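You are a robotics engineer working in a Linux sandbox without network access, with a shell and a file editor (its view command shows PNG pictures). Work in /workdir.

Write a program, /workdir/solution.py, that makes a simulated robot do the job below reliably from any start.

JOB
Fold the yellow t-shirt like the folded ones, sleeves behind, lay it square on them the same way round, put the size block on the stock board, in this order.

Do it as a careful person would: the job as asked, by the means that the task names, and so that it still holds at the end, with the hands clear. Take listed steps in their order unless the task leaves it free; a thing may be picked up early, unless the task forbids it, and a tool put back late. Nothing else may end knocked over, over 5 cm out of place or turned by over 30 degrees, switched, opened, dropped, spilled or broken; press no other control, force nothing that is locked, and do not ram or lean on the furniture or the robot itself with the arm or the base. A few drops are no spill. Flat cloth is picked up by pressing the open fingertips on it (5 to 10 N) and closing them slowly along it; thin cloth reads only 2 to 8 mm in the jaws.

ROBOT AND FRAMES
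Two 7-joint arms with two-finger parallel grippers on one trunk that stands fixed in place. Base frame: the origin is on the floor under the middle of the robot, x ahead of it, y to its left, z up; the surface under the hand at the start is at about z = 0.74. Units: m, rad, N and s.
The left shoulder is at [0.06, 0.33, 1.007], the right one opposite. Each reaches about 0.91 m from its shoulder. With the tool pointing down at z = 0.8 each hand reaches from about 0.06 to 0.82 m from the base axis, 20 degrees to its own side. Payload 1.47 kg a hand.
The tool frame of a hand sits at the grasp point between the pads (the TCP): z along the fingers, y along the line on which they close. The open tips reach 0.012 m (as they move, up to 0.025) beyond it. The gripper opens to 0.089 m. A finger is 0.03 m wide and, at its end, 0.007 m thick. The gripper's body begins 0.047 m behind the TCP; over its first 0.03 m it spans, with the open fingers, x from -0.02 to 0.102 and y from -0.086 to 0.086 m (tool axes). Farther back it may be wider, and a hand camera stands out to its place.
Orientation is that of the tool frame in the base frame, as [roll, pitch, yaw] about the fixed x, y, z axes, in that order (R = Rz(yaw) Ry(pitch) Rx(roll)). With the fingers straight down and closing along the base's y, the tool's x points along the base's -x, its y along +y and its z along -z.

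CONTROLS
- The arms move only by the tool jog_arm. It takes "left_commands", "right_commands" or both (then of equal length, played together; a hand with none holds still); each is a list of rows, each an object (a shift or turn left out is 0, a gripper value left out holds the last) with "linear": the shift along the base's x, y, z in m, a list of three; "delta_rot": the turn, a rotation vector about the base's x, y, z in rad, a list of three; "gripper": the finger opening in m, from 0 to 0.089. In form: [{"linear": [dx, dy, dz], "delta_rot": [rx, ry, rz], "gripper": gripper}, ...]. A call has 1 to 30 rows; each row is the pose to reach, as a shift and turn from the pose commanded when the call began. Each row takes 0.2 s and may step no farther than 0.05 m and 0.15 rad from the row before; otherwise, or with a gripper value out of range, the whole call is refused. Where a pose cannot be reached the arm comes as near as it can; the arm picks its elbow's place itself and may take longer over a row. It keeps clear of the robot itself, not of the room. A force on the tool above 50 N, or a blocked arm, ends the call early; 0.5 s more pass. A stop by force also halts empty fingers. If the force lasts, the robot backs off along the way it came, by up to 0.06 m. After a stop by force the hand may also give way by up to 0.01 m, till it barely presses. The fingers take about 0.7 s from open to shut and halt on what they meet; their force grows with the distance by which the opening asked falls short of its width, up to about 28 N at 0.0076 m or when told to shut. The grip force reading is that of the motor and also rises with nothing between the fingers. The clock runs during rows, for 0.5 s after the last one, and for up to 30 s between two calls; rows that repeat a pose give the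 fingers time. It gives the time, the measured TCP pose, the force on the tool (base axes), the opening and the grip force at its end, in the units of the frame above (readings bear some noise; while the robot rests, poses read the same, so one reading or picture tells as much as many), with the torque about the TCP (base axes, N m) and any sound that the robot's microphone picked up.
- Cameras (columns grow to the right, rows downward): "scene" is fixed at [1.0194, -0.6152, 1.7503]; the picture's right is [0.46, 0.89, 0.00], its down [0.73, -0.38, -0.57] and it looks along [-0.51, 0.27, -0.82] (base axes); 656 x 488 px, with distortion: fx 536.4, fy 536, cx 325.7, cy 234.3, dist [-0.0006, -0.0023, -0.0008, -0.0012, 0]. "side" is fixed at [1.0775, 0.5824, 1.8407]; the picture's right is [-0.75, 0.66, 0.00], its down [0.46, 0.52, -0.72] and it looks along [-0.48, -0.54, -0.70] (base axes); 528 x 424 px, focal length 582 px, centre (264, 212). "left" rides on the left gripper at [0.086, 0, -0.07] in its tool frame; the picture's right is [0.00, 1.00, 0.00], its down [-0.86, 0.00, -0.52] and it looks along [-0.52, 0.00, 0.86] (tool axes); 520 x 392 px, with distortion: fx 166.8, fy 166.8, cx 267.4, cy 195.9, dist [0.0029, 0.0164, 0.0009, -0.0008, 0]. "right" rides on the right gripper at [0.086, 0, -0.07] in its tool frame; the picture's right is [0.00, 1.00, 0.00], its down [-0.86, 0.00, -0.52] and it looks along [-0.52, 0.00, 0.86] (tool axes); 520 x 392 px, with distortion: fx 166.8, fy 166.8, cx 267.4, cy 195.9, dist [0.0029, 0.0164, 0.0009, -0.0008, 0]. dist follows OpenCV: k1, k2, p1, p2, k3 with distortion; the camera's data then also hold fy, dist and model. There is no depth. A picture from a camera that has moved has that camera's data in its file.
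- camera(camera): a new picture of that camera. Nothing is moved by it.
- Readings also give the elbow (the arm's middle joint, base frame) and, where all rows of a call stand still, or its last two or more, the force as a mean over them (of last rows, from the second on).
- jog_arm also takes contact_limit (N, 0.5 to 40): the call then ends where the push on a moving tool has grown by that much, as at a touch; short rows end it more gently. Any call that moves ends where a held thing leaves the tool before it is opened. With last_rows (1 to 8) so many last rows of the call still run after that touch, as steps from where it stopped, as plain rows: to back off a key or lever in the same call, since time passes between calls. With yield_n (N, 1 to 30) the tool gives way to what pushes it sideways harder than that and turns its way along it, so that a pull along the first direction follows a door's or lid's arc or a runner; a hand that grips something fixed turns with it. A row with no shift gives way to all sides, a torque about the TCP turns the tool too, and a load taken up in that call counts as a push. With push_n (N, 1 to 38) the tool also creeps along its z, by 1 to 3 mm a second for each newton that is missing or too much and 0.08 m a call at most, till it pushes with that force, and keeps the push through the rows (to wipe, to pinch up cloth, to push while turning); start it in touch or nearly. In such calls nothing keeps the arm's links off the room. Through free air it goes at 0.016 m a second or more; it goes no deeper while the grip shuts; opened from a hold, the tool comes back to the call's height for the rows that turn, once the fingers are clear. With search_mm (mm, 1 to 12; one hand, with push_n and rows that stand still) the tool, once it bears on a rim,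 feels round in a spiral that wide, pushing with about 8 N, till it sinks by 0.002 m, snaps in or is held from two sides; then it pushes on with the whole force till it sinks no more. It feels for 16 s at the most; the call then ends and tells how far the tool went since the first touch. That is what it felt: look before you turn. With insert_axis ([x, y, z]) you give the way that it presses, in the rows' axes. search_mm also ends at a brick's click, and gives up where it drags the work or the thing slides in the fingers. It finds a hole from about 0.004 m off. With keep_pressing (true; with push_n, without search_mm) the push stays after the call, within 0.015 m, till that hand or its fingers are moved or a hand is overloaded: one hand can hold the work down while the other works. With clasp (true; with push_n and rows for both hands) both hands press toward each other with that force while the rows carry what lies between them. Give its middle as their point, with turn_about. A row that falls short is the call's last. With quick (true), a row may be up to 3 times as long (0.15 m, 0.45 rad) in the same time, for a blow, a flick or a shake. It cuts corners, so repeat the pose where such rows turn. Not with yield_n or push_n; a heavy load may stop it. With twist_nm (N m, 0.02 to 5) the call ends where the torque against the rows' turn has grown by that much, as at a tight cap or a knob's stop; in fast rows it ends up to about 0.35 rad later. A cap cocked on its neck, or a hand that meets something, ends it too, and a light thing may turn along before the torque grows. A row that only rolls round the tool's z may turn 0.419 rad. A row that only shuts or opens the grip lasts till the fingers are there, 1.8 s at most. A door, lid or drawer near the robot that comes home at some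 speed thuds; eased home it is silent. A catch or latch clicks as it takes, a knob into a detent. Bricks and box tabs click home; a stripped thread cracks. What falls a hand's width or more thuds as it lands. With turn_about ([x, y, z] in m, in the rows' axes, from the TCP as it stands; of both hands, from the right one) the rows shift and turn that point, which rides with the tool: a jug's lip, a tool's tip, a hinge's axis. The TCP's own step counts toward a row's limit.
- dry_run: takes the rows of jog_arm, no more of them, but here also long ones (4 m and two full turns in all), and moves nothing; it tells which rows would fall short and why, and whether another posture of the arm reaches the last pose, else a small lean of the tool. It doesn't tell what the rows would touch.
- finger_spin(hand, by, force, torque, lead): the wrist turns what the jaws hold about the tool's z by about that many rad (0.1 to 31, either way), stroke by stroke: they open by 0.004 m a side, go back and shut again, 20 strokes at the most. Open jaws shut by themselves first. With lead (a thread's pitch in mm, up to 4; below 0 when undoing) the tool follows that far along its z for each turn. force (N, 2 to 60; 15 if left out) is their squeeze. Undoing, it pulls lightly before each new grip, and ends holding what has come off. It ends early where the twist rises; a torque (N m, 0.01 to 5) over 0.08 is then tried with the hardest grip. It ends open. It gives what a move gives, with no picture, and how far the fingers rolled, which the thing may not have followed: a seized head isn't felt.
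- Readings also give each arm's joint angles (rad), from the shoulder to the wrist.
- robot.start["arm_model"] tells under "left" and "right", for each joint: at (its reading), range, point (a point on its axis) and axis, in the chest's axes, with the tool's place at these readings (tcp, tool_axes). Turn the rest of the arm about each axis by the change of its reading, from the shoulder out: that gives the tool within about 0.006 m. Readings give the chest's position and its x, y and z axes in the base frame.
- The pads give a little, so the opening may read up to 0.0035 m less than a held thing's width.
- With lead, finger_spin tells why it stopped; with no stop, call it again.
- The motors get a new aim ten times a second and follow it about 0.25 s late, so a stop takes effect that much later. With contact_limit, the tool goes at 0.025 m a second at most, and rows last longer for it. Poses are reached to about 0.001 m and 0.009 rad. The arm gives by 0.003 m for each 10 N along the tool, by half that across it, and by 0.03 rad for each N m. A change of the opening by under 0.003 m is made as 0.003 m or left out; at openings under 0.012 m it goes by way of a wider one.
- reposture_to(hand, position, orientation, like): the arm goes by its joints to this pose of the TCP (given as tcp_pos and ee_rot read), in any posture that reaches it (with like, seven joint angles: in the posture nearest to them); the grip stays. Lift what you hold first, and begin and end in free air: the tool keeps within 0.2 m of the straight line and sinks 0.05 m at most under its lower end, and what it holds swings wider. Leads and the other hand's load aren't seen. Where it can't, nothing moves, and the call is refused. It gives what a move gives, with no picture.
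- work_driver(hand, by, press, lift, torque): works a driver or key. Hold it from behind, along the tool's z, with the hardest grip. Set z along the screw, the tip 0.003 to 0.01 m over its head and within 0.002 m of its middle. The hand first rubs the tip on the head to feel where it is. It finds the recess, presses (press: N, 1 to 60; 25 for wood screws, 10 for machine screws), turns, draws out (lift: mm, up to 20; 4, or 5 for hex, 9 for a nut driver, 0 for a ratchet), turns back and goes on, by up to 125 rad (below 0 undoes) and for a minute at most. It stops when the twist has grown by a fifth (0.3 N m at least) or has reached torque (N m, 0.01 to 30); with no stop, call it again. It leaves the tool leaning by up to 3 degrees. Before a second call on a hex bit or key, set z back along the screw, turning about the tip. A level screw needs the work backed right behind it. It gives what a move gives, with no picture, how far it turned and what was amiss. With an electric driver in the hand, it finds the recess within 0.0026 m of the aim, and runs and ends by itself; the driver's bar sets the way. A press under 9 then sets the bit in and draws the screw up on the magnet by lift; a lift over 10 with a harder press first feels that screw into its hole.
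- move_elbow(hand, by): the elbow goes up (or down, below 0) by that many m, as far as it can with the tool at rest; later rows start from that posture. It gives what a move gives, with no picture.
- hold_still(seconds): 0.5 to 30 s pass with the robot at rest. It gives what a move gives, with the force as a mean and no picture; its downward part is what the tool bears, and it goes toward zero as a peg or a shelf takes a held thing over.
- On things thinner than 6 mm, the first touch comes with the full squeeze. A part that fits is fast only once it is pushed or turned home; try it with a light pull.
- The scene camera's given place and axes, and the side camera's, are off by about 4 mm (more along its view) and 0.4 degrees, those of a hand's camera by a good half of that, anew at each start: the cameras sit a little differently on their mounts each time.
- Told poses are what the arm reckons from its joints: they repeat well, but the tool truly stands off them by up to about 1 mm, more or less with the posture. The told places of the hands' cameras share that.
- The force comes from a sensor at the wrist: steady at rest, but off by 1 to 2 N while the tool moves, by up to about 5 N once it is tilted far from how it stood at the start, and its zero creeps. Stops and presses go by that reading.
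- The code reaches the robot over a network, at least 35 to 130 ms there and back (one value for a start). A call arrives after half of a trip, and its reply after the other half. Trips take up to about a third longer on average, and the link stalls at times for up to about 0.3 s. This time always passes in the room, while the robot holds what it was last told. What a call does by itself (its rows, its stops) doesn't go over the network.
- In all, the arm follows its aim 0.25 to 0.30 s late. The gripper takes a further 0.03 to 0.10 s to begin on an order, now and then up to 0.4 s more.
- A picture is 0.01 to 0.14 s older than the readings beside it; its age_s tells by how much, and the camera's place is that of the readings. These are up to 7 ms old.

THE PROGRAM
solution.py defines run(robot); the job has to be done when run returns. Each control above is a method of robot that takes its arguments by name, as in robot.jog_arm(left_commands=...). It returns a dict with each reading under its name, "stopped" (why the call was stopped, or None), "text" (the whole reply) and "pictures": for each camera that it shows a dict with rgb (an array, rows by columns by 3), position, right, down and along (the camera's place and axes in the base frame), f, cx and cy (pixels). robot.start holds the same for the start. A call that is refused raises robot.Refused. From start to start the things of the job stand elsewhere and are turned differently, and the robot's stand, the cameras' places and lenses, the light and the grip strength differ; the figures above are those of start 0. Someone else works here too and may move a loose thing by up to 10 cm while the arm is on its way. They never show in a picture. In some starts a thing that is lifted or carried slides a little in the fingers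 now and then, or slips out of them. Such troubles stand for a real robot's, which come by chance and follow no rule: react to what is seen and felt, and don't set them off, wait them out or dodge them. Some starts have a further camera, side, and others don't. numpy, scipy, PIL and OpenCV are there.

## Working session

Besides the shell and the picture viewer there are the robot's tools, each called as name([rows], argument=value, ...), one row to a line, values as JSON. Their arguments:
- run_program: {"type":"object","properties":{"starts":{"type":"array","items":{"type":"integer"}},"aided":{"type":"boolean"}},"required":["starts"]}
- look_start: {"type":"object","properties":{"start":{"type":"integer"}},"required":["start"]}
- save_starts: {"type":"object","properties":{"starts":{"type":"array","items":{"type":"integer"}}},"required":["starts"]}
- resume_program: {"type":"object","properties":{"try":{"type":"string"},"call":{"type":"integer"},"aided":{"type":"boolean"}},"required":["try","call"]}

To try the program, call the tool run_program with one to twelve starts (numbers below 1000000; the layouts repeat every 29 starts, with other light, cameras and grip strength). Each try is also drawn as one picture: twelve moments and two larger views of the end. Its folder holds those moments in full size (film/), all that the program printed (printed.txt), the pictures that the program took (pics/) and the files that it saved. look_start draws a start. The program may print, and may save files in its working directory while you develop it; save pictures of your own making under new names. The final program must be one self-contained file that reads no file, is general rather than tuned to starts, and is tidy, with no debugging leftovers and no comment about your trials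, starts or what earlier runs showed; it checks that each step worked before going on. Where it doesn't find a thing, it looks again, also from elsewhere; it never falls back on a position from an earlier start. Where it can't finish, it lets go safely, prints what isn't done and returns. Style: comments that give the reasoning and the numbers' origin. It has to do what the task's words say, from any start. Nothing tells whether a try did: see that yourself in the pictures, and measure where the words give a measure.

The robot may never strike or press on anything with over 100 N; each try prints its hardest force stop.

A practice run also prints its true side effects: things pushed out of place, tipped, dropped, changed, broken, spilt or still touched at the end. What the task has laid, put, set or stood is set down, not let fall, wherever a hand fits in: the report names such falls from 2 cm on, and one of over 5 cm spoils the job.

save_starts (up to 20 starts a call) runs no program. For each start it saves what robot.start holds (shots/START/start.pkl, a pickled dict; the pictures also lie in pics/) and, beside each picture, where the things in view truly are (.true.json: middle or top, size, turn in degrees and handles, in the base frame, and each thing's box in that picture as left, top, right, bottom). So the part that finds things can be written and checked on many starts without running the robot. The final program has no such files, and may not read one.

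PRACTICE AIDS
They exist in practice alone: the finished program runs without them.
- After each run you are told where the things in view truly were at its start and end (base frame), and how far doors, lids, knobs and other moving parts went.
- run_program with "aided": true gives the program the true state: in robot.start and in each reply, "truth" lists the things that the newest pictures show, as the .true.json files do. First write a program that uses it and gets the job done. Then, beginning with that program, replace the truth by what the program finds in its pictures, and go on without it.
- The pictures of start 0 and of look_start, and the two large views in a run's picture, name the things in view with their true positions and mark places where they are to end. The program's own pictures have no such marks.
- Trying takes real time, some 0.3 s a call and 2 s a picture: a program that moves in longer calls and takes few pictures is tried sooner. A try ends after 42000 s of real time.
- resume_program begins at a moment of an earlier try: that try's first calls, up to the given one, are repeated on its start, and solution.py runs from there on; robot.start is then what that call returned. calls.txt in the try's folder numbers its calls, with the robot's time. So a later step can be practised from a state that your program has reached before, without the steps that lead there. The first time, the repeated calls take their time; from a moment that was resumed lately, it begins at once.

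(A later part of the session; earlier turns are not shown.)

View /workdir/dev/m2.png

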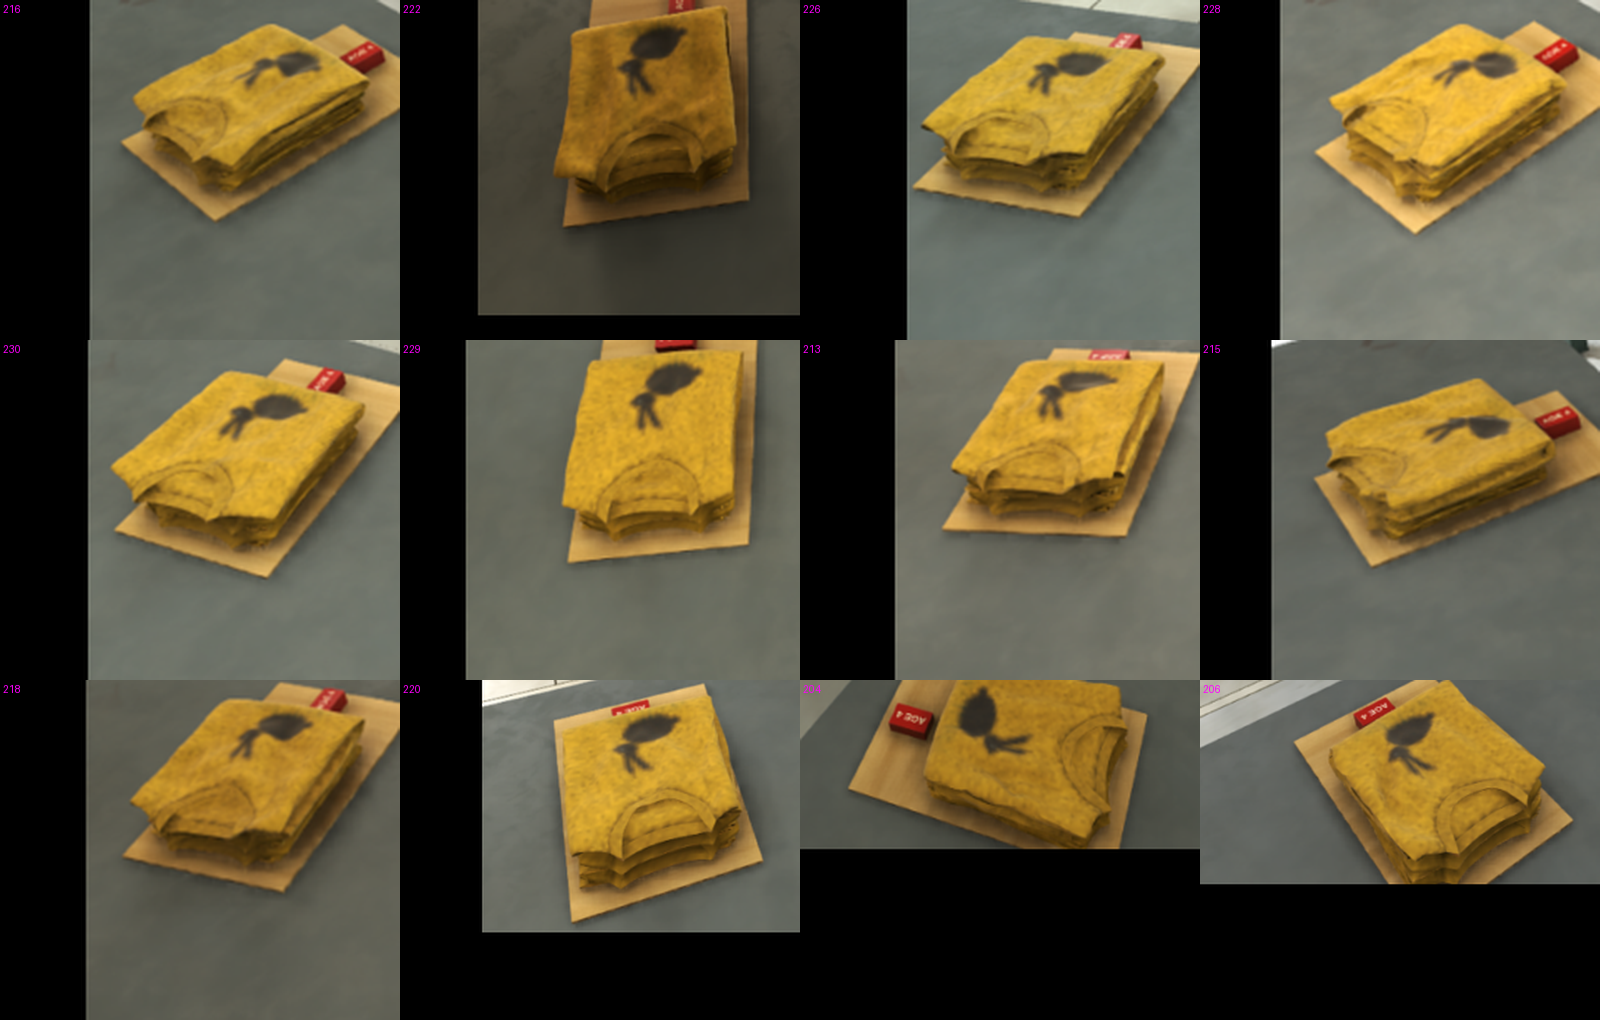

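```bash
cd /workdir; cmp solution.py dev/final_018.py && echo same; wc solution.py; cat solution.py | sed -n 1,330p
```

```text
same
 1172  7945 61886 solution.py
"""Folds the yellow t-shirt, lays it on the folded ones and puts the size block on the stock board.

The shirt lies face down. A fold only comes out straight when two hands carry the cloth side by
side, toward the robot or away from it, so the shirt is turned on the table between the folds:

  1. turn it until its collar points to the right;
  2. fold the near side and then the far side, each with its sleeve, onto its back;
  3. turn the strip until its collar points at the robot;
  4. fold the shoulders over onto the hem: the front is now on top, the collar at the far end;
  5. draw the bundle up onto the pile by its right edge;
  6. set the block down on the free end of the board.

Lengths are in m, angles in degrees; a height counts from the table top.
"""
from collections import namedtuple
from itertools import product

import cv2
import numpy as np
from scipy.spatial import cKDTree
from scipy.spatial.transform import Rotation

HANDS = ("left", "right")
UP = np.array([0.0, 0.0, 1.0])
TABLE = 0.74            # z of the table top, as given
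HALF_FINGER = 0.015     # a finger is 0.03 wide
NEAREST = 0.24          # least x for low fingertips: the robot's foot plate ends at 0.2
TOLERANCE = 0.025       # what the job allows in size and at the edges
CAMERA_ERROR = 0.035    # three times what 4 mm and 0.4 degrees make at the scene camera's distance

# Heights of the shirt as it lies loose, and of the block. They choose the plane on which a
# picture is laid out and the point from which the fingers feel their way down.
OPEN, STRIP, BUNDLE, BLOCK = 0.003, 0.006, 0.012, 0.022

# The arm's links, from arm_model. The wrist is the point where the forearm's joints meet.
UPPER_ARM, FOREARM, FOREARM_KINK = 0.298, 0.351, 12.7
WRIST_TO_TIPS, WRIST_OFFSET = 0.272, 0.076
REACH = (0.17, 0.64)    # shoulder to wrist: from the elbow's stop to 9 mm short of a straight arm


class GiveUp(Exception):
    """A step cannot be finished."""


# ---------------------------------------------------------------------------- geometry

def heading(deg):
    return np.array([np.cos(np.radians(deg)), np.sin(np.radians(deg)), 0.0])


def angle_of(v):
    return float(np.degrees(np.arctan2(v[1], v[0])))


def wrap(deg):
    return (deg + 180.0) % 360.0 - 180.0


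def on_table(point):
    return np.array([point[0], point[1], TABLE])


def apart(a, b):
    """The distance between two points as seen from above."""
    return float(np.hypot(a[0] - b[0], a[1] - b[1]))


def turn(axis, deg):
    return Rotation.from_rotvec(np.asarray(axis, float) * np.radians(deg)).as_matrix()


def leaning(toward, deg):
    """The turn that makes fingers that hang down point by deg toward a level direction."""
    return turn(np.cross(-UP, toward), deg)


def upright(yaw):
    """Fingers down. At yaw 0 or 180 they close along y, at 90 or 270 along x."""
    return turn(UP, yaw) @ np.diag([-1.0, 1.0, -1.0])


def yaw_of(rot):
    """The tool's yaw without its lean, in -20..340: the last joint's stop lies near that seam."""
    swing = Rotation.align_vectors([-UP], [rot[:, 2]])[0].as_matrix()
    return (angle_of(-(swing @ rot)[:, 0]) + 20.0) % 360.0 - 20.0


def tip_length(opening):
    """How far the fingertips stand beyond the TCP: they swing on an arc from 0.012 to 0.025."""
    return np.interp(opening, [0, 0.03, 0.05, 0.07, 0.089], [0.025, 0.0245, 0.0225, 0.018, 0.012])


def tip_drop(rot):
    """How far the low corner of a leaning fingertip lies under its middle."""
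    return HALF_FINGER * abs(rot[2, 0])


class Frame:
    """A level frame on the table: u along a thing (to a shirt's collar), v to the left of that."""

    def __init__(self, origin, angle):
        self.origin, self.angle = on_table(origin), float(angle)
        self.u, self.v = heading(angle), heading(angle + 90.0)

    def at(self, u, v, height=0.0):
        return self.origin + u * self.u + v * self.v + height * UP

    def local(self, points):
        d = np.asarray(points)[..., :2] - self.origin[:2]
        return np.stack([d @ self.u[:2], d @ self.v[:2]], -1)

    def shifted(self, shift):
        return Frame(self.origin + shift, self.angle)

    def toward(self, other, share):
        return Frame(self.origin + share * (other.origin - self.origin),
                     self.angle + share * wrap(other.angle - self.angle))


# ------------------------------------------------------------------------------ vision

def project(cam, points):
    """The pixels of points, with OpenCV's lens model; what is behind or beside falls far outside."""
    d = np.asarray(points, float) - cam["position"]
    depth = np.maximum(d @ cam["along"], 1e-3)
    x, y = np.clip(d @ cam["right"] / depth, -3, 3), np.clip(d @ cam["down"] / depth, -3, 3)
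    k1, k2, p1, p2, k3 = cam.get("dist", np.zeros(5))
    r2 = x * x + y * y
    gain = 1 + r2 * (k1 + r2 * (k2 + r2 * k3))
    xd = x * gain + 2 * p1 * x * y + p2 * (r2 + 2 * x * x)
    yd = y * gain + p1 * (r2 + 2 * y * y) + 2 * p2 * x * y
    return np.stack([cam["cx"] + cam["f"] * xd, cam["cy"] + cam.get("fy", cam["f"]) * yd], -1)


def grown(mask, size):
    return cv2.dilate(mask.astype(np.uint8), np.ones((size, size))) > 0


def despeckled(mask):
    return cv2.morphologyEx(mask.astype(np.uint8), cv2.MORPH_OPEN, np.ones((3, 3))) > 0


# points fill a patch and holes are those of another colour (a print). The outline runs round it;
# edge is the part of that which borders on the table, so that no arm hides anything there.
# It counts as whole if the picture's rim cuts off no more than the tip of a corner.
Patch = namedtuple("Patch", "points holes outline edge area whole")

# A folded shirt or the pile: the frame in its middle, its length, its widths along it, its patch.
Folded = namedtuple("Folded", "frame length widths patch")


class TopView:
    """A picture laid out on a level plane, as seen from above, and sorted by colour."""

    def __init__(self, cam, height, centre, half, step=0.001):
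        self.height, self.step = height, step
        axes = [np.arange(c - h, c + h, step) for c, h in zip(centre[:2], np.broadcast_to(half, 2))]
        self.xy = np.stack(np.meshgrid(*axes, indexing="ij"), -1)
        plane = np.dstack([self.xy, np.full(self.xy.shape[:2], TABLE + height)])
        px = project(cam, plane).astype(np.float32)
        rows, cols = cam["rgb"].shape[:2]
        self.seen = ((px >= 1) & (px <= (cols - 2, rows - 2))).all(2)
        smooth = cv2.GaussianBlur(cam["rgb"].astype(np.float32), (0, 0), 0.7) + 1
        self.rgb = cv2.remap(smooth, px[..., 0], px[..., 1], cv2.INTER_LINEAR,
                             borderMode=cv2.BORDER_REPLICATE)
        self.sort_colours()

    def sort_colours(self):
        # The table is grey, so dividing by its colour takes out the light and the camera's cast.
        # Blue over green is then about 0.3 on the cloth, 0.6 on wood and 1 on the table, and green
        # over red about 0.7 on cloth and wood and 0.3 on the block. The limits lie in between.
        rgb = self.rgb
        plain = self.seen & (rgb.min(2) > 0.68 * rgb.max(2)) & (rgb.min(2) > 40)
        grey = np.median(rgb[plain], 0) if plain.sum() > 200 else np.full(3, 100.0)
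        r, g, b = np.moveaxis(rgb / grey, 2, 0)
        yellowish = self.seen & (g > 0.55 * r)
        self.table = self.seen & (b > 0.75 * r) & (g > 0.4) & (g < 1.55)
        # A blurred edge is halfway to its neighbour's colour, which differs for table and wood.
        core = despeckled(yellowish & (b < 0.44 * g))
        halfway = np.where(grown(self.table, 9), 0.57, 0.5)
        self.cloth = core | (grown(core, 5) & yellowish & (b < halfway * g))
        self.wood = despeckled(yellowish & (b < 0.7 * r) & (g > 0.5) & ~self.cloth)
        self.red = despeckled(self.seen & (g < 0.48 * r) & (b < 0.48 * r) & (r > 0.35))

    def patches(self, mask, least_area, gap=5):
        """Each connected patch of a mask, the largest first. Gaps of so many cells are bridged."""
        shut = cv2.morphologyEx(mask.astype(np.uint8), cv2.MORPH_CLOSE, np.ones((gap, gap)))
        contours = cv2.findContours(shut, cv2.RETR_EXTERNAL, cv2.CHAIN_APPROX_NONE)[0]
        in_view = cv2.erode(self.seen.astype(np.uint8), np.ones((5, 5)), borderValue=0) > 0
        clear = in_view & grown(self.table, 9)
        found = []
        for contour in sorted(contours, key=cv2.contourArea, reverse=True):
            area = cv2.contourArea(contour) * self.step ** 2
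            if area > least_area:
                inside, hull = (cv2.drawContours(np.zeros_like(shut), [line], 0, 1, -1) > 0
                                for line in (contour, cv2.convexHull(contour)))
                holes = ~grown(~hull, 13) & (shut == 0)
                rim = contour[:, 0, 1], contour[:, 0, 0]
                found.append(Patch(self.xy[inside], self.xy[holes], self.xy[rim],
                                   self.xy[rim][clear[rim]], area, in_view[rim].mean() > 0.96))
        return found

    def cloth_at(self, place, least_area=0.01, whole=False):
        """The nearest patch of cloth within 0.1 of a place (as far as a thing is moved), or None."""
        def distance(patch):
            return np.linalg.norm(patch.points - place[:2], axis=1).min()

        patch = min(self.patches(self.cloth, least_area), key=distance, default=None)
        return patch if patch and distance(patch) < 0.1 and (patch.whole or not whole) else None

    def near_edge(self, before, y):
        """x of the table's edge: the last long line across the robot's front short of x = before."""
        xs, cols = self.xy[2:-2, 0, 0], abs(self.xy[0, :, 1] - y) < 0.4
        jump = np.median(np.abs(np.log(self.rgb[4:, cols] / self.rgb[:-4, cols])).sum(2), 1)
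        lines = xs[(jump > 0.5) & (xs < before + 0.02) & (jump >= np.roll(jump, 1))]
        return lines.max() if len(lines) else before


def match(outline, edge, frame, turning=True):
    """Lays an outline (u, v) on the edge points seen, starting from frame, and gives its frame.

    Points farther off than a scale that shrinks to two pixels count less and less, so that
    creases and whatever else lies beside the shirt do not pull the fit.
    """
    tree = cKDTree(outline)
    along = np.roll(outline, -3, 0) - np.roll(outline, 3, 0)
    normals = along[:, ::-1] * (1, -1) / (np.linalg.norm(along, axis=1, keepdims=True) + 1e-9)
    for scale in np.geomspace(0.05, 0.004, 20):
        points = frame.local(edge)
        gaps, nearest = tree.query(points)
        normal, weight = normals[nearest], 1 / (1 + (gaps / scale) ** 2)
        rows = np.c_[normal, turning * (points[:, 0] * normal[:, 1] - points[:, 1] * normal[:, 0])]
        misses = ((points - outline[nearest]) * normal).sum(1)
        du, dv, spin = np.linalg.lstsq(rows * weight[:, None], misses * weight, rcond=1e-3)[0]
        frame = Frame(frame.at(du, dv), frame.angle + np.degrees(spin))
    return frame


def corner(points, direction):
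    """The corner of a patch in a direction: the mean of its outermost 1.5 mm."""
    reach = points @ direction / np.linalg.norm(direction)
    return points[reach > reach.max() - 0.0015].mean(0)


def sides(frame, points, lo, hi):
    """Rows of (u, v of the right edge, v of the left edge) for twelve slices across a patch."""
    u, v = frame.local(points).T
    cuts = np.linspace(lo, hi, 13)
    slices = [((a + b) / 2, v[(u >= a) & (u < b)]) for a, b in zip(cuts, cuts[1:])]
    return np.array([(middle, s.min(), s.max()) for middle, s in slices if len(s)])


def square_up(patch, angle, span=(0.1, 0.85)):
    """Measures a patch whose two sides run about along angle, over that span of its length."""
    frame = Frame(patch.points.mean(0), angle)
    for _ in range(3):
        u = frame.local(patch.points)[:, 0]
        edges = sides(frame, patch.points, *(u.min() + np.ptp(u) * np.array(span)))
        slope, offset = np.polyfit(edges[:, 0], edges[:, 1:].mean(1), 1)
        frame = Frame(frame.at((u.min() + u.max()) / 2, offset), frame.angle + angle_of((1, slope)))
    return Folded(frame, np.ptp(frame.local(patch.points)[:, 0]), edges[:, 2] - edges[:, 1], patch)


def open_shirt(patch):
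    """The frame and the length of a shirt that lies open."""
    centre = patch.points.mean(0)
    sample = patch.points[::7] - centre

    def cells(points):
        return tuple((points / 0.005 + 100).astype(int).clip(0, 199).T)

    covered = np.zeros((200, 200), bool)
    covered[cells(patch.points - centre)] = True

    def symmetry(angle):
        across = heading(angle + 90)[:2]
        return covered[cells(sample - 2 * np.outer(sample @ across, across))].mean()

    # The axis is the line of symmetry, and the widest part, the sleeves, is at the collar's end.
    angle = max(np.arange(0.0, 180.0, 2.0), key=symmetry)
    u, v = Frame(centre, angle).local(patch.points).T
    if u[abs(v) > 0.85 * abs(v).max()].mean() < 0:
        angle += 180
    # The side seams are straight in the half below the sleeves.
    return square_up(patch, angle, (0.05, 0.48))[:2]


# ------------------------------------------------------------------------------ motion

class Arms:
    """Moves the hands. A pose is (point between the fingertips, rotation, opening); None holds."""

    def __init__(self, robot):
        self.robot, self.reply = robot, robot.start
        chest, model = np.array(robot.start["chest position"]), robot.start["arm_model"]
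        self.shoulder = {h: chest + model[h]["point"][0] for h in HANDS}
        self.mirror = {h: np.sign(model[h]["axis"][0][2]) for h in HANDS}
        self.opening = {h: self.width(h) for h in HANDS}

    def tcp(self, hand):
        return np.array(self.reply[hand + "_tcp_pos"])

    def rot(self, hand):
        return Rotation.from_euler("xyz", self.reply[hand + "_ee_rot"]).as_matrix()

    def width(self, hand):
        return self.reply[hand + "_width"]

    def tip(self, hand):
        return self.tcp(hand) + self.rot(hand)[:, 2] * tip_length(self.opening[hand])

    # ---- what the arms can reach

    def outward(self, hand, place):
        return heading(angle_of(place - self.shoulder[hand]))

    def pointing(self, hand, place, lean=0.0):
        """Fingers down and leant outward, the camera on their far side: the wrist's mid-range."""
        outward = self.outward(hand, place)
        return leaning(outward, lean) @ upright(180 + angle_of(outward))

    def wrist(self, hand, tip, rot):
        """The wrist as seen from the shoulder: along the fingers, and across them."""
        d = tip - WRIST_TO_TIPS * rot[:, 2] - self.shoulder[hand]
        along = d @ rot[:, 2]
        return along, np.linalg.norm(d - along * rot[:, 2]) - WRIST_OFFSET

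    def reaches(self, hand, tip, rot):
        return REACH[0] <= np.hypot(*self.wrist(hand, tip, rot)) <= REACH[1]
```

```bash
cd /workdir; sed -n 331,720p solution.py
```

```text
    def within_reach(self, hand, tip, rot):
        """rot, leant from or to the shoulder just as far as the arm needs to reach the tip."""
        toward = self.outward(hand, tip) * np.sign(np.hypot(*self.wrist(hand, tip, rot)) - REACH[0])
        for deg in range(75):
            leant = leaning(toward, deg) @ rot
            if self.reaches(hand, tip, leant):
                break
        return leant

    def wrist_bent(self, hand, tip, rot):
        """rot, leant to the shoulder until the wrist is bent by 14 degrees: straight, it flips over."""
        for deg in range(45):
            leant = leaning(-self.outward(hand, tip), deg) @ rot
            along, across = self.wrist(hand, tip, leant)
            span = np.hypot(along, across)
            cosine = (FOREARM ** 2 + span ** 2 - UPPER_ARM ** 2) / (2 * FOREARM * span)
            forearm = np.degrees(np.arccos(np.clip(cosine, -1, 1))) + FOREARM_KINK
            if angle_of((along, across)) - forearm > 14:
                break
        return leant

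    def level_tips(self, hand, tip, yaw):
        """Fingers down, leant for reach. A lean along the closing line lifts one of the two
        fingertips off the table, so it counts four times as much as one about that line."""
        for cost in range(0, 80, 2):
            for along, sx, sy in product(range(0, cost // 4 + 1, 2), (1, -1), (1, -1)):
                about = min(cost - 4 * along, 36)
                rot = upright(yaw) @ turn((0, 1, 0), sy * about) @ turn((1, 0, 0), sx * along)
                if self.reaches(hand, tip, rot):
                    return rot
        return self.within_reach(hand, tip, upright(yaw))

    def clearance(self, tips):
        """How near, seen from above, either hand's fingertips come to the other arm."""
        gaps = []
        for hand, other in (HANDS, HANDS[::-1]):
            arm, point = ((tips[h] - self.shoulder[other])[:2] for h in (other, hand))
            gaps.append(np.linalg.norm(point - arm * np.clip(point @ arm / (arm @ arm), 0, 1)))
        return min(gaps)

    # ---- moves

    def play(self, paths, **options):
        """Runs one pose a row, 30 rows a call. Gives False if a call was stopped early."""
        for first in range(0, len(next(iter(paths.values()))), 30):
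            commands = {}
            for hand, path in paths.items():
                place, rot0 = self.tcp(hand), self.rot(hand)
                rows = commands[hand + "_commands"] = []
                for tip, rot, opening in path[first:first + 30]:
                    self.opening[hand] = float(np.clip(opening, 0.0, 0.089))
                    rows.append({"linear": (tip - rot[:, 2] * tip_length(opening) - place).tolist(),
                                 "delta_rot": Rotation.from_matrix(rot @ rot0.T).as_rotvec().tolist(),
                                 "gripper": self.opening[hand]})
            self.reply = self.robot.jog_arm(**commands, **options)
            if self.reply["stopped"]:
                return False
        return True

    def move(self, ways, step=0.045, swing=0.14, **options):
        """Goes through each hand's poses together, in rows of at most step (m) and swing (rad).

        A row lasts 0.2 s, so step sets the speed; the defaults lie just under a row's limits.
        """
        paths = {h: [] for h in ways}
        last = {h: (self.tip(h), self.rot(h), self.opening[h]) for h in ways}
        for poses in zip(*ways.values()):
            legs, count = {}, 1
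            for hand, (tip, rot, opening) in zip(ways, poses):
                tip0, rot0, opening0 = last[hand]
                rot = self.within_reach(hand, tip, rot0 if rot is None else rot)
                opening = opening0 if opening is None else opening
                spin = Rotation.from_matrix(rot @ rot0.T).as_rotvec()
                # The limit holds for the TCP, which also moves as the tool turns about its tips.
                travel = (np.linalg.norm(tip - tip0) + tip_length(0) * np.linalg.norm(spin)
                          + abs(tip_length(opening) - tip_length(opening0)))
                count = max(count, int(np.ceil(max(travel / step, np.linalg.norm(spin) / swing))))
                legs[hand] = (tip0, tip - tip0, rot0, spin, opening0, opening - opening0)
                last[hand] = (tip, rot, opening)
            for hand, (tip0, shift, rot0, spin, opening0, wider) in legs.items():
                paths[hand] += [(tip0 + s * shift, Rotation.from_rotvec(s * spin).as_matrix() @ rot0,
                                 opening0 + s * wider) for s in np.arange(1, count + 1) / count]
        return self.play(paths, **options)

    def lift(self, hands, height):
        self.move({h: [(self.tip(h) + height * UP, None, None)] for h in hands}, step=0.03)

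    def touch_down(self, hand, height):
        """Lowers a hand to that height at most. Tells whether it met something on the way."""
        # 4 N is twice the force reading's error in motion.
        goal = on_table(self.tip(hand)) + height * UP
        return not self.move({hand: [(goal, None, None)]}, step=0.004, contact_limit=4)

    def crooked(self, hand):
        """Whether the elbow has swung far out of the arm's plane or the wrist has turned over."""
        joints = self.reply[hand + "_joint angles"]
        bearing = self.mirror[hand] * np.radians(angle_of(self.outward(hand, self.tcp(hand))))
        return abs(joints[0] - bearing) > 1.5 or abs(joints[4]) > 1.3 or joints[5] < 0.1

    def straighten(self, hand):
        """Brings the arm back to its plain posture, elbow up, before a joint runs into its stop."""
        # reposture_to may sink by 0.05, and the things on the table are 0.07 high at the most.
        self.lift([hand], max(TABLE + 0.16 - self.tip(hand)[2], 0))
        bearing, side = angle_of(self.outward(hand, self.tip(hand))), self.mirror[hand]
        # Within a quarter turn of its mid-range, the wrist's yaw is well clear of yaw_of's seam.
        twist = np.clip((yaw_of(self.rot(hand)) - bearing) % 360, 90, 270)
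        place = on_table(self.shoulder[hand] + 0.42 * heading(bearing)) + 0.22 * UP
        like = np.array([side * np.radians(bearing), 0, 0, 1.9, 0, 1.2, side * np.radians(180 - twist)])
        angles = Rotation.from_matrix(upright(bearing + twist)).as_euler("xyz")
        try:
            self.reply = self.robot.reposture_to(hand=hand, position=place.tolist(),
                                                 orientation=angles.tolist(), like=like.tolist())
        except self.robot.Refused:
            pass  # Nothing has moved; the flight that follows is checked in any case.

    def fly(self, goals, height=0.10):
        """Takes empty hands through free air, above the 0.05 of the bin and the pile."""
        for attempt in range(3):
            for hand in filter(self.crooked, goals):
                self.straighten(hand)
            ways = {}
            for hand, (tip, rot, opening) in goals.items():
                tip0, rot0 = self.tip(hand), self.rot(hand)
                level = max(TABLE + height, min(tip0[2], tip[2]))
                start, end = np.r_[tip0[:2], max(tip0[2], level)], np.r_[tip[:2], max(tip[2], level)]
                # Two poses in between make the wrist turn the way round that its range allows.
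                yaw0, yaw1 = yaw_of(rot0), yaw_of(rot)
                between = [(start + s * (end - start), upright(yaw0 + s * (yaw1 - yaw0)), None)
                           for s in (1 / 3, 2 / 3)]
                ways[hand] = [(start, rot0, None), *between, (end, rot, opening), (tip, rot, opening)]
            self.move(ways, step=0.08, swing=0.36, quick=True)
            if any(np.linalg.norm(self.tip(h) - goal[0]) > 0.015 for h, goal in goals.items()):
                # A hand that falls short is held off by the other arm or by a joint: make room.
                self.move({h: [(self.tip(h) + (0, side * 0.07, 0.02), None, None)]
                           for h, side in zip(HANDS, (1, -1))})
            elif attempt or not any(map(self.crooked, goals)):
                return
        raise GiveUp("a hand does not get to its place")

    def draw_back(self):
        """Takes the hands out of the scene camera's way: up, over the table's edge, 0.3 apart."""
        goals, middle = {}, np.mean([self.tip(h)[1] for h in HANDS])
        for hand, side in zip(HANDS, (1, -1)):
            tip = self.tip(hand)
            if tip[0] > 0.40 or tip[2] < TABLE + 0.15:
                y = middle + side * max(side * (tip[1] - middle), 0.15)
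                goals[hand] = (np.array([0.36, y, TABLE + 0.18]), upright(yaw_of(self.rot(hand))), None)
        if goals:
            self.fly(goals)

    def stand_aside(self, hand):
        """Parks a hand before its own shoulder, out of the other one's way."""
        place = np.array([0.33, self.shoulder[hand][1] * 1.1, TABLE + 0.22])
        self.fly({hand: (place, upright(180), None)}, 0.14)

    def retire(self):
        """Sets down whatever is still held, lets go of it and takes the hands clear."""
        for hand in HANDS:
            if self.width(hand) > self.opening[hand] + 0.001:
                self.touch_down(hand, OPEN)
                self.move({hand: [(self.tip(hand), None, self.width(hand) + 0.02)] * 3}, step=1)
        for hand in HANDS:
            self.stand_aside(hand)


class Eyes:
    """Takes the pictures. The scene camera finds things; the hands' cameras measure them closely."""

    def __init__(self, arms):
        self.arms = arms
        # The scene camera's told place is a little off, which shifts all that it sees. Each close
        # look at a corner that it has seen too corrects this offset.
        self.offset = np.zeros(3)
        self.last_view = None

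    def picture(self, camera):
        return self.arms.robot.camera(camera=camera)["pictures"][camera]

    def scene(self, height):
        """All of the table that the hands reach, in cells of about one pixel."""
        cam = self.picture("scene")
        return TopView({**cam, "position": cam["position"] + self.offset}, height,
                       (0.62, -0.25), (0.42, 0.72), 0.002)

    def from_above(self, hand, place, distance):
        """A picture by a hand's camera from that far straight above a place."""
        # The camera looks 31 degrees back at the fingers. A lean of 13 puts the place midway
        # between the fingers and the picture's rim. From the open tips it sits at (0.086, 0, -0.082).
        rot = self.arms.pointing(hand, place, 13)
        self.arms.fly({hand: (place + distance * UP - rot @ (0.086, 0, -0.082), rot, 0.089)}, 0.14)
        return self.picture(hand)

    def search(self, what, height, pick, likely=None):
        """What pick finds in the scene camera's view. If nothing, a hand looks from high above:
        first at the likely place, then at one part of the table after the other."""
        arms = self.arms
        arms.draw_back()
        self.last_view = self.scene(height)
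        found = pick(self.last_view)
        looks = [(hand, on_table(arms.shoulder[hand] + 0.55 * heading(bearing)))
                 for hand, bearing in (("right", 5), ("right", -35), ("right", 35), ("left", -15))]
        for hand, place in looks if likely is None else [("right", likely), *looks]:
            if found is None:
                arms.stand_aside(HANDS[hand == "left"])
                found = pick(TopView(self.from_above(hand, place, 0.55), height, place, 0.45, 0.002))
                arms.stand_aside(hand)
        if found is None:
            raise GiveUp(what + " is not to be seen")
        return found

    def cloth_at(self, place, height, whole=False):
        return self.search("the shirt", height, lambda view: view.cloth_at(place, whole=whole), place)

    def moved(self, place):
        """Whether someone has moved the cloth at a place since the last search."""
        before, now = (v.cloth_at(place) for v in (self.last_view, self.scene(self.last_view.height)))
        if before is None or now is None:
            return False
        # The arms may hide cloth but add none, so only outline that lies over 0.01 (five pixels)
        # outside the old patch counts. Even the strip's short end is three times the 5 % asked.
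        return (cKDTree(before.points).query(now.outline)[0] > 0.01).mean() > 0.05

    def close_up(self, place, height, distance):
        """The whole patch of cloth at a place as the right hand sees it, else from farther off."""
        view = TopView(self.from_above("right", place, distance), height, place, 0.25)
        return view.cloth_at(place, whole=True) or self.cloth_at(place, height, whole=True)


# ---------------------------------------------------------------------- handling cloth

# A pinch at the cloth's edge: the inner finger presses on the cloth depth inside the edge, and the
# outer one starts on the table just beyond it. thick is the pressed cloth's; lean tips the hand
# about the closing line.
Grip = namedtuple("Grip", "edge outward depth yaw thick lean", defaults=(0.002, 0.0))


class Fingers:
    """Slides, pinches, drags and folds cloth."""

    def __init__(self, arms, eyes):
        self.arms, self.eyes = arms, eyes

    def slide(self, now, goal, spots, opening, thick):
        """Presses both hands on spots (u, v) of the cloth and slides it from one frame to another."""
        arms = self.arms
        # At 0.09 m and 27 degrees a second the loose parts keep up with the pressed ones.
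        travel = max(apart(goal.at(*spot), now.at(*spot)) for spot in spots.values())
        count = int(max(travel / 0.018, abs(wrap(goal.angle - now.angle)) / 5.5)) + 1
        frames = [now.toward(goal, share) for share in np.linspace(0, 1, count + 1)]
        middle, paths = now.toward(goal, 0.5), {}
        for hand, spot in spots.items():
            # The hand turns with the cloth, or it would wring it; its lean is the least that reaches.
            for lean in range(36):
                rot = arms.pointing(hand, middle.at(*spot), lean)
                paths[hand] = [(f.at(*spot, thick + tip_drop(rot)),
                                turn(UP, f.angle - middle.angle) @ rot, opening) for f in frames]
                if all(arms.reaches(hand, *pose[:2]) for pose in paths[hand]):
                    break
        arms.fly({h: (p[0][0] + 0.04 * UP, *p[0][1:]) for h, p in paths.items()})
        if self.eyes.moved(now.origin):
            return
        # A leaning hand reads a force in free air; the push of 4 N comes on top of that.
        push = 4 + max(0, *(arms.reply[h + "_wrist_force"][2] for h in paths))
        arms.move({h: [(p[0][0] + 0.001 * UP, *p[0][1:])] for h, p in paths.items()}, step=0.025)
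        # The pads hold on cloth better than cloth does on the table. Four rows build up the push. It
        # goes straight down: pushing along its own axis, a leaning hand rides up as it slides outward.
        arms.play({h: p[:1] * 4 + p[1:] for h, p in paths.items()}, push_n=push, insert_axis=[0, 0, -1])
        arms.lift(spots, 0.03)

    def pinch_path(self, hand, grip):
        """Poses from open to shut. The inner finger stays put, so the cloth behind it is not pulled."""
        opening = grip.depth + 0.008
        inner = grip.edge - grip.depth * grip.outward
        yaw = grip.yaw + (angle_of(grip.outward) - grip.yaw) % 180 - 90
        rot = self.arms.level_tips(hand, inner + grip.outward * opening / 2, yaw)
        rot = rot @ turn((0, 1, 0), -grip.lean)
        inner = inner + (grip.thick + tip_drop(rot)) * UP
        # The inner finger stands on the cloth. The hand tilts so that the outer one reaches down to
        # the table and scoops up all the layers; the narrower the gap, the more tilt that takes.
        tilt = np.degrees((grip.thick - 0.002) / (opening + 0.007))
        path = []
        for shut in np.linspace(0, 1, int(grip.depth / 0.008) + 3):
            gap = opening * (1 - shut)
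            tilted = leaning(-grip.outward, tilt * (1 + 1.5 * shut)) @ rot
            tilted = self.arms.wrist_bent(hand, inner, tilted)
            path.append((inner + tilted @ rot.T @ grip.outward * max(gap, 0.004) / 2, tilted, gap))
        return path

    def hover(self, grips):
        """Takes the open hands 0.06 over their grips, from where their cameras see the edge well."""
        poses = {h: self.pinch_path(h, grip)[0] for h, grip in grips.items()}
        self.arms.fly({h: (tip + 0.06 * UP, rot, opening) for h, (tip, rot, opening) in poses.items()})

    def empty(self, hands):
        """The hands that hold less than front and back together, which read 0.002 or more."""
        return [h for h in hands if self.arms.width(h) < 0.0012]

    def pinch(self, grips, push=6):
        """Takes hold, pressing with the 5 to 10 N that cloth needs. A hand that misses goes deeper."""
        arms = self.arms
        for _ in range(4):
            paths = {h: self.pinch_path(h, grip) for h, grip in grips.items()}
            arms.move({h: [(p[0][0] + height * UP, *p[0][1:]) for height in (0.02, 0.003)]
                       for h, p in paths.items()}, step=0.03)
            rows = max(map(len, paths.values())) + 2
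            arms.play({h: p[:1] * (rows - len(p)) + p for h, p in paths.items()}, push_n=push)
            grips = {h: grips[h]._replace(depth=grips[h].depth + 0.006) for h in self.empty(grips)}
            if not grips:
                return
            self.let_go(grips, np.zeros(3))
        raise GiveUp("the fingers get no hold of the cloth")

    def drag(self, ends, height):
        """Pulls the held cloth along the table to the ends. Tells whether both hands kept it."""
        arms = self.arms
        ways = {h: [(on_table(arms.tip(h) + share * (end - arms.tip(h))) + height * UP, None, None)
                    for share in (0.2, 1)] for h, end in ends.items()}
        return arms.move(ways, step=0.03) and not self.empty(HANDS)

    def fold_over(self, ends, rise, tilt, lean=0):
        """Carries the held cloth over to the ends, and tells whether it got there.

        The arc rises by that share of a half circle, so the flap stays slack and does not drag
        what lies on the table. On the way the hands tilt back, as the flap turns over in them.
        """
        arms, ways = self.arms, {}
        count = int(max(apart(end, arms.tip(h)) for h, end in ends.items()) / 0.024) + 1
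        for hand, end in ends.items():
            start, rot = arms.tip(hand), arms.rot(hand)
            back = leaning(heading(angle_of(start - end)), tilt)
            final = back @ upright(yaw_of(rot)) @ turn((0, 1, 0), -lean)
            final = arms.within_reach(hand, end, arms.wrist_bent(hand, end, final))
            spin = Rotation.from_matrix(final @ rot.T).as_rotvec()
            ways[hand] = []
            for t in np.linspace(0, 1, count + 1):
                tip = start + (end - start) * (t + np.sin(np.pi * t / 2) ** 2) / 2
                tip[2] += rise * apart(end, start) / 2 * np.sin(np.pi * t)
                ways[hand].append((tip, Rotation.from_rotvec(t * spin).as_matrix() @ rot, None))
        done = arms.move({h: way[1:] for h, way in ways.items()})
        if not done:
            # A hand has lost the cloth. Near the end the flap falls into place; else it is laid back.
            row = int(np.argmin([np.linalg.norm(pose[0] - arms.tip("left")) for pose in ways["left"]]))
            done = row > 0.88 * count
            arms.move({h: way[row:] if done else way[row::-1] for h, way in ways.items()})
        return done

    def let_go(self, hands, onward, wipe=0.0):
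        """Opens the fingers and wipes onward, which lays the pinched-up edge flat; then lifts them."""
        stroke = (0, 0.002), (0, 0.004), (wipe, 0.004), (wipe + 0.01, 0.03), (wipe + 0.01, 0.07)
        self.arms.move({h: [(self.arms.tip(h) + along * onward + height * UP, None, 0.02)
                            for along, height in stroke] for h in hands}, step=0.04)


# --------------------------------------------------------------------------- the shirt

class Shirt:
    """Folds the shirt and lays it on the pile."""

    def __init__(self, arms, eyes):
        self.arms, self.eyes, self.fingers = arms, eyes, Fingers(arms, eyes)

    # ---- finding and measuring

    def survey(self):
        """Takes the open shirt's outline and the pile's size, and gives the shirt's frame."""
        arms, eyes = self.arms, self.eyes

        def sized(view, least, most):
            return next((p for p in view.patches(view.cloth, least) if p.area < most), None)

        # An open shirt covers some 0.16 square metres and a folded one a quarter of that.
        patch = eyes.search("the open shirt", OPEN, lambda view: sized(view, 0.09, 0.3))
        if not patch.whole:
            patch = eyes.cloth_at(on_table(patch.points.mean(0)), OPEN, whole=True)
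        frame, self.length = open_shirt(patch)
        self.outline = frame.local(patch.outline)
        both_sides = np.c_[self.outline[:, 0], abs(self.outline[:, 1])]
        self.sleeve, self.hem = corner(both_sides, (0.15, 1)), corner(both_sides, (-1, 1))
        # The table is free where the shirt lies, so all the work is done in that lane.
        self.lane = frame.origin[1]
        self.edge = eyes.scene(0).near_edge(patch.points[:, 0].min(), self.lane)

        arms.straighten("right")
        for _ in range(2):
            patch = eyes.search("the pile", 0.04, lambda view: sized(view, 0.015, 0.09))
            place = on_table(patch.points.mean(0))
            # Pictures have no depth, so a light touch tells how high the pile is.
            arms.fly({"right": (place + 0.11 * UP, arms.pointing("right", place), 0.03)}, 0.14)
            touched = arms.touch_down("right", BUNDLE)
            self.pile_height = arms.tip("right")[2] - tip_drop(arms.rot("right")) - TABLE
```

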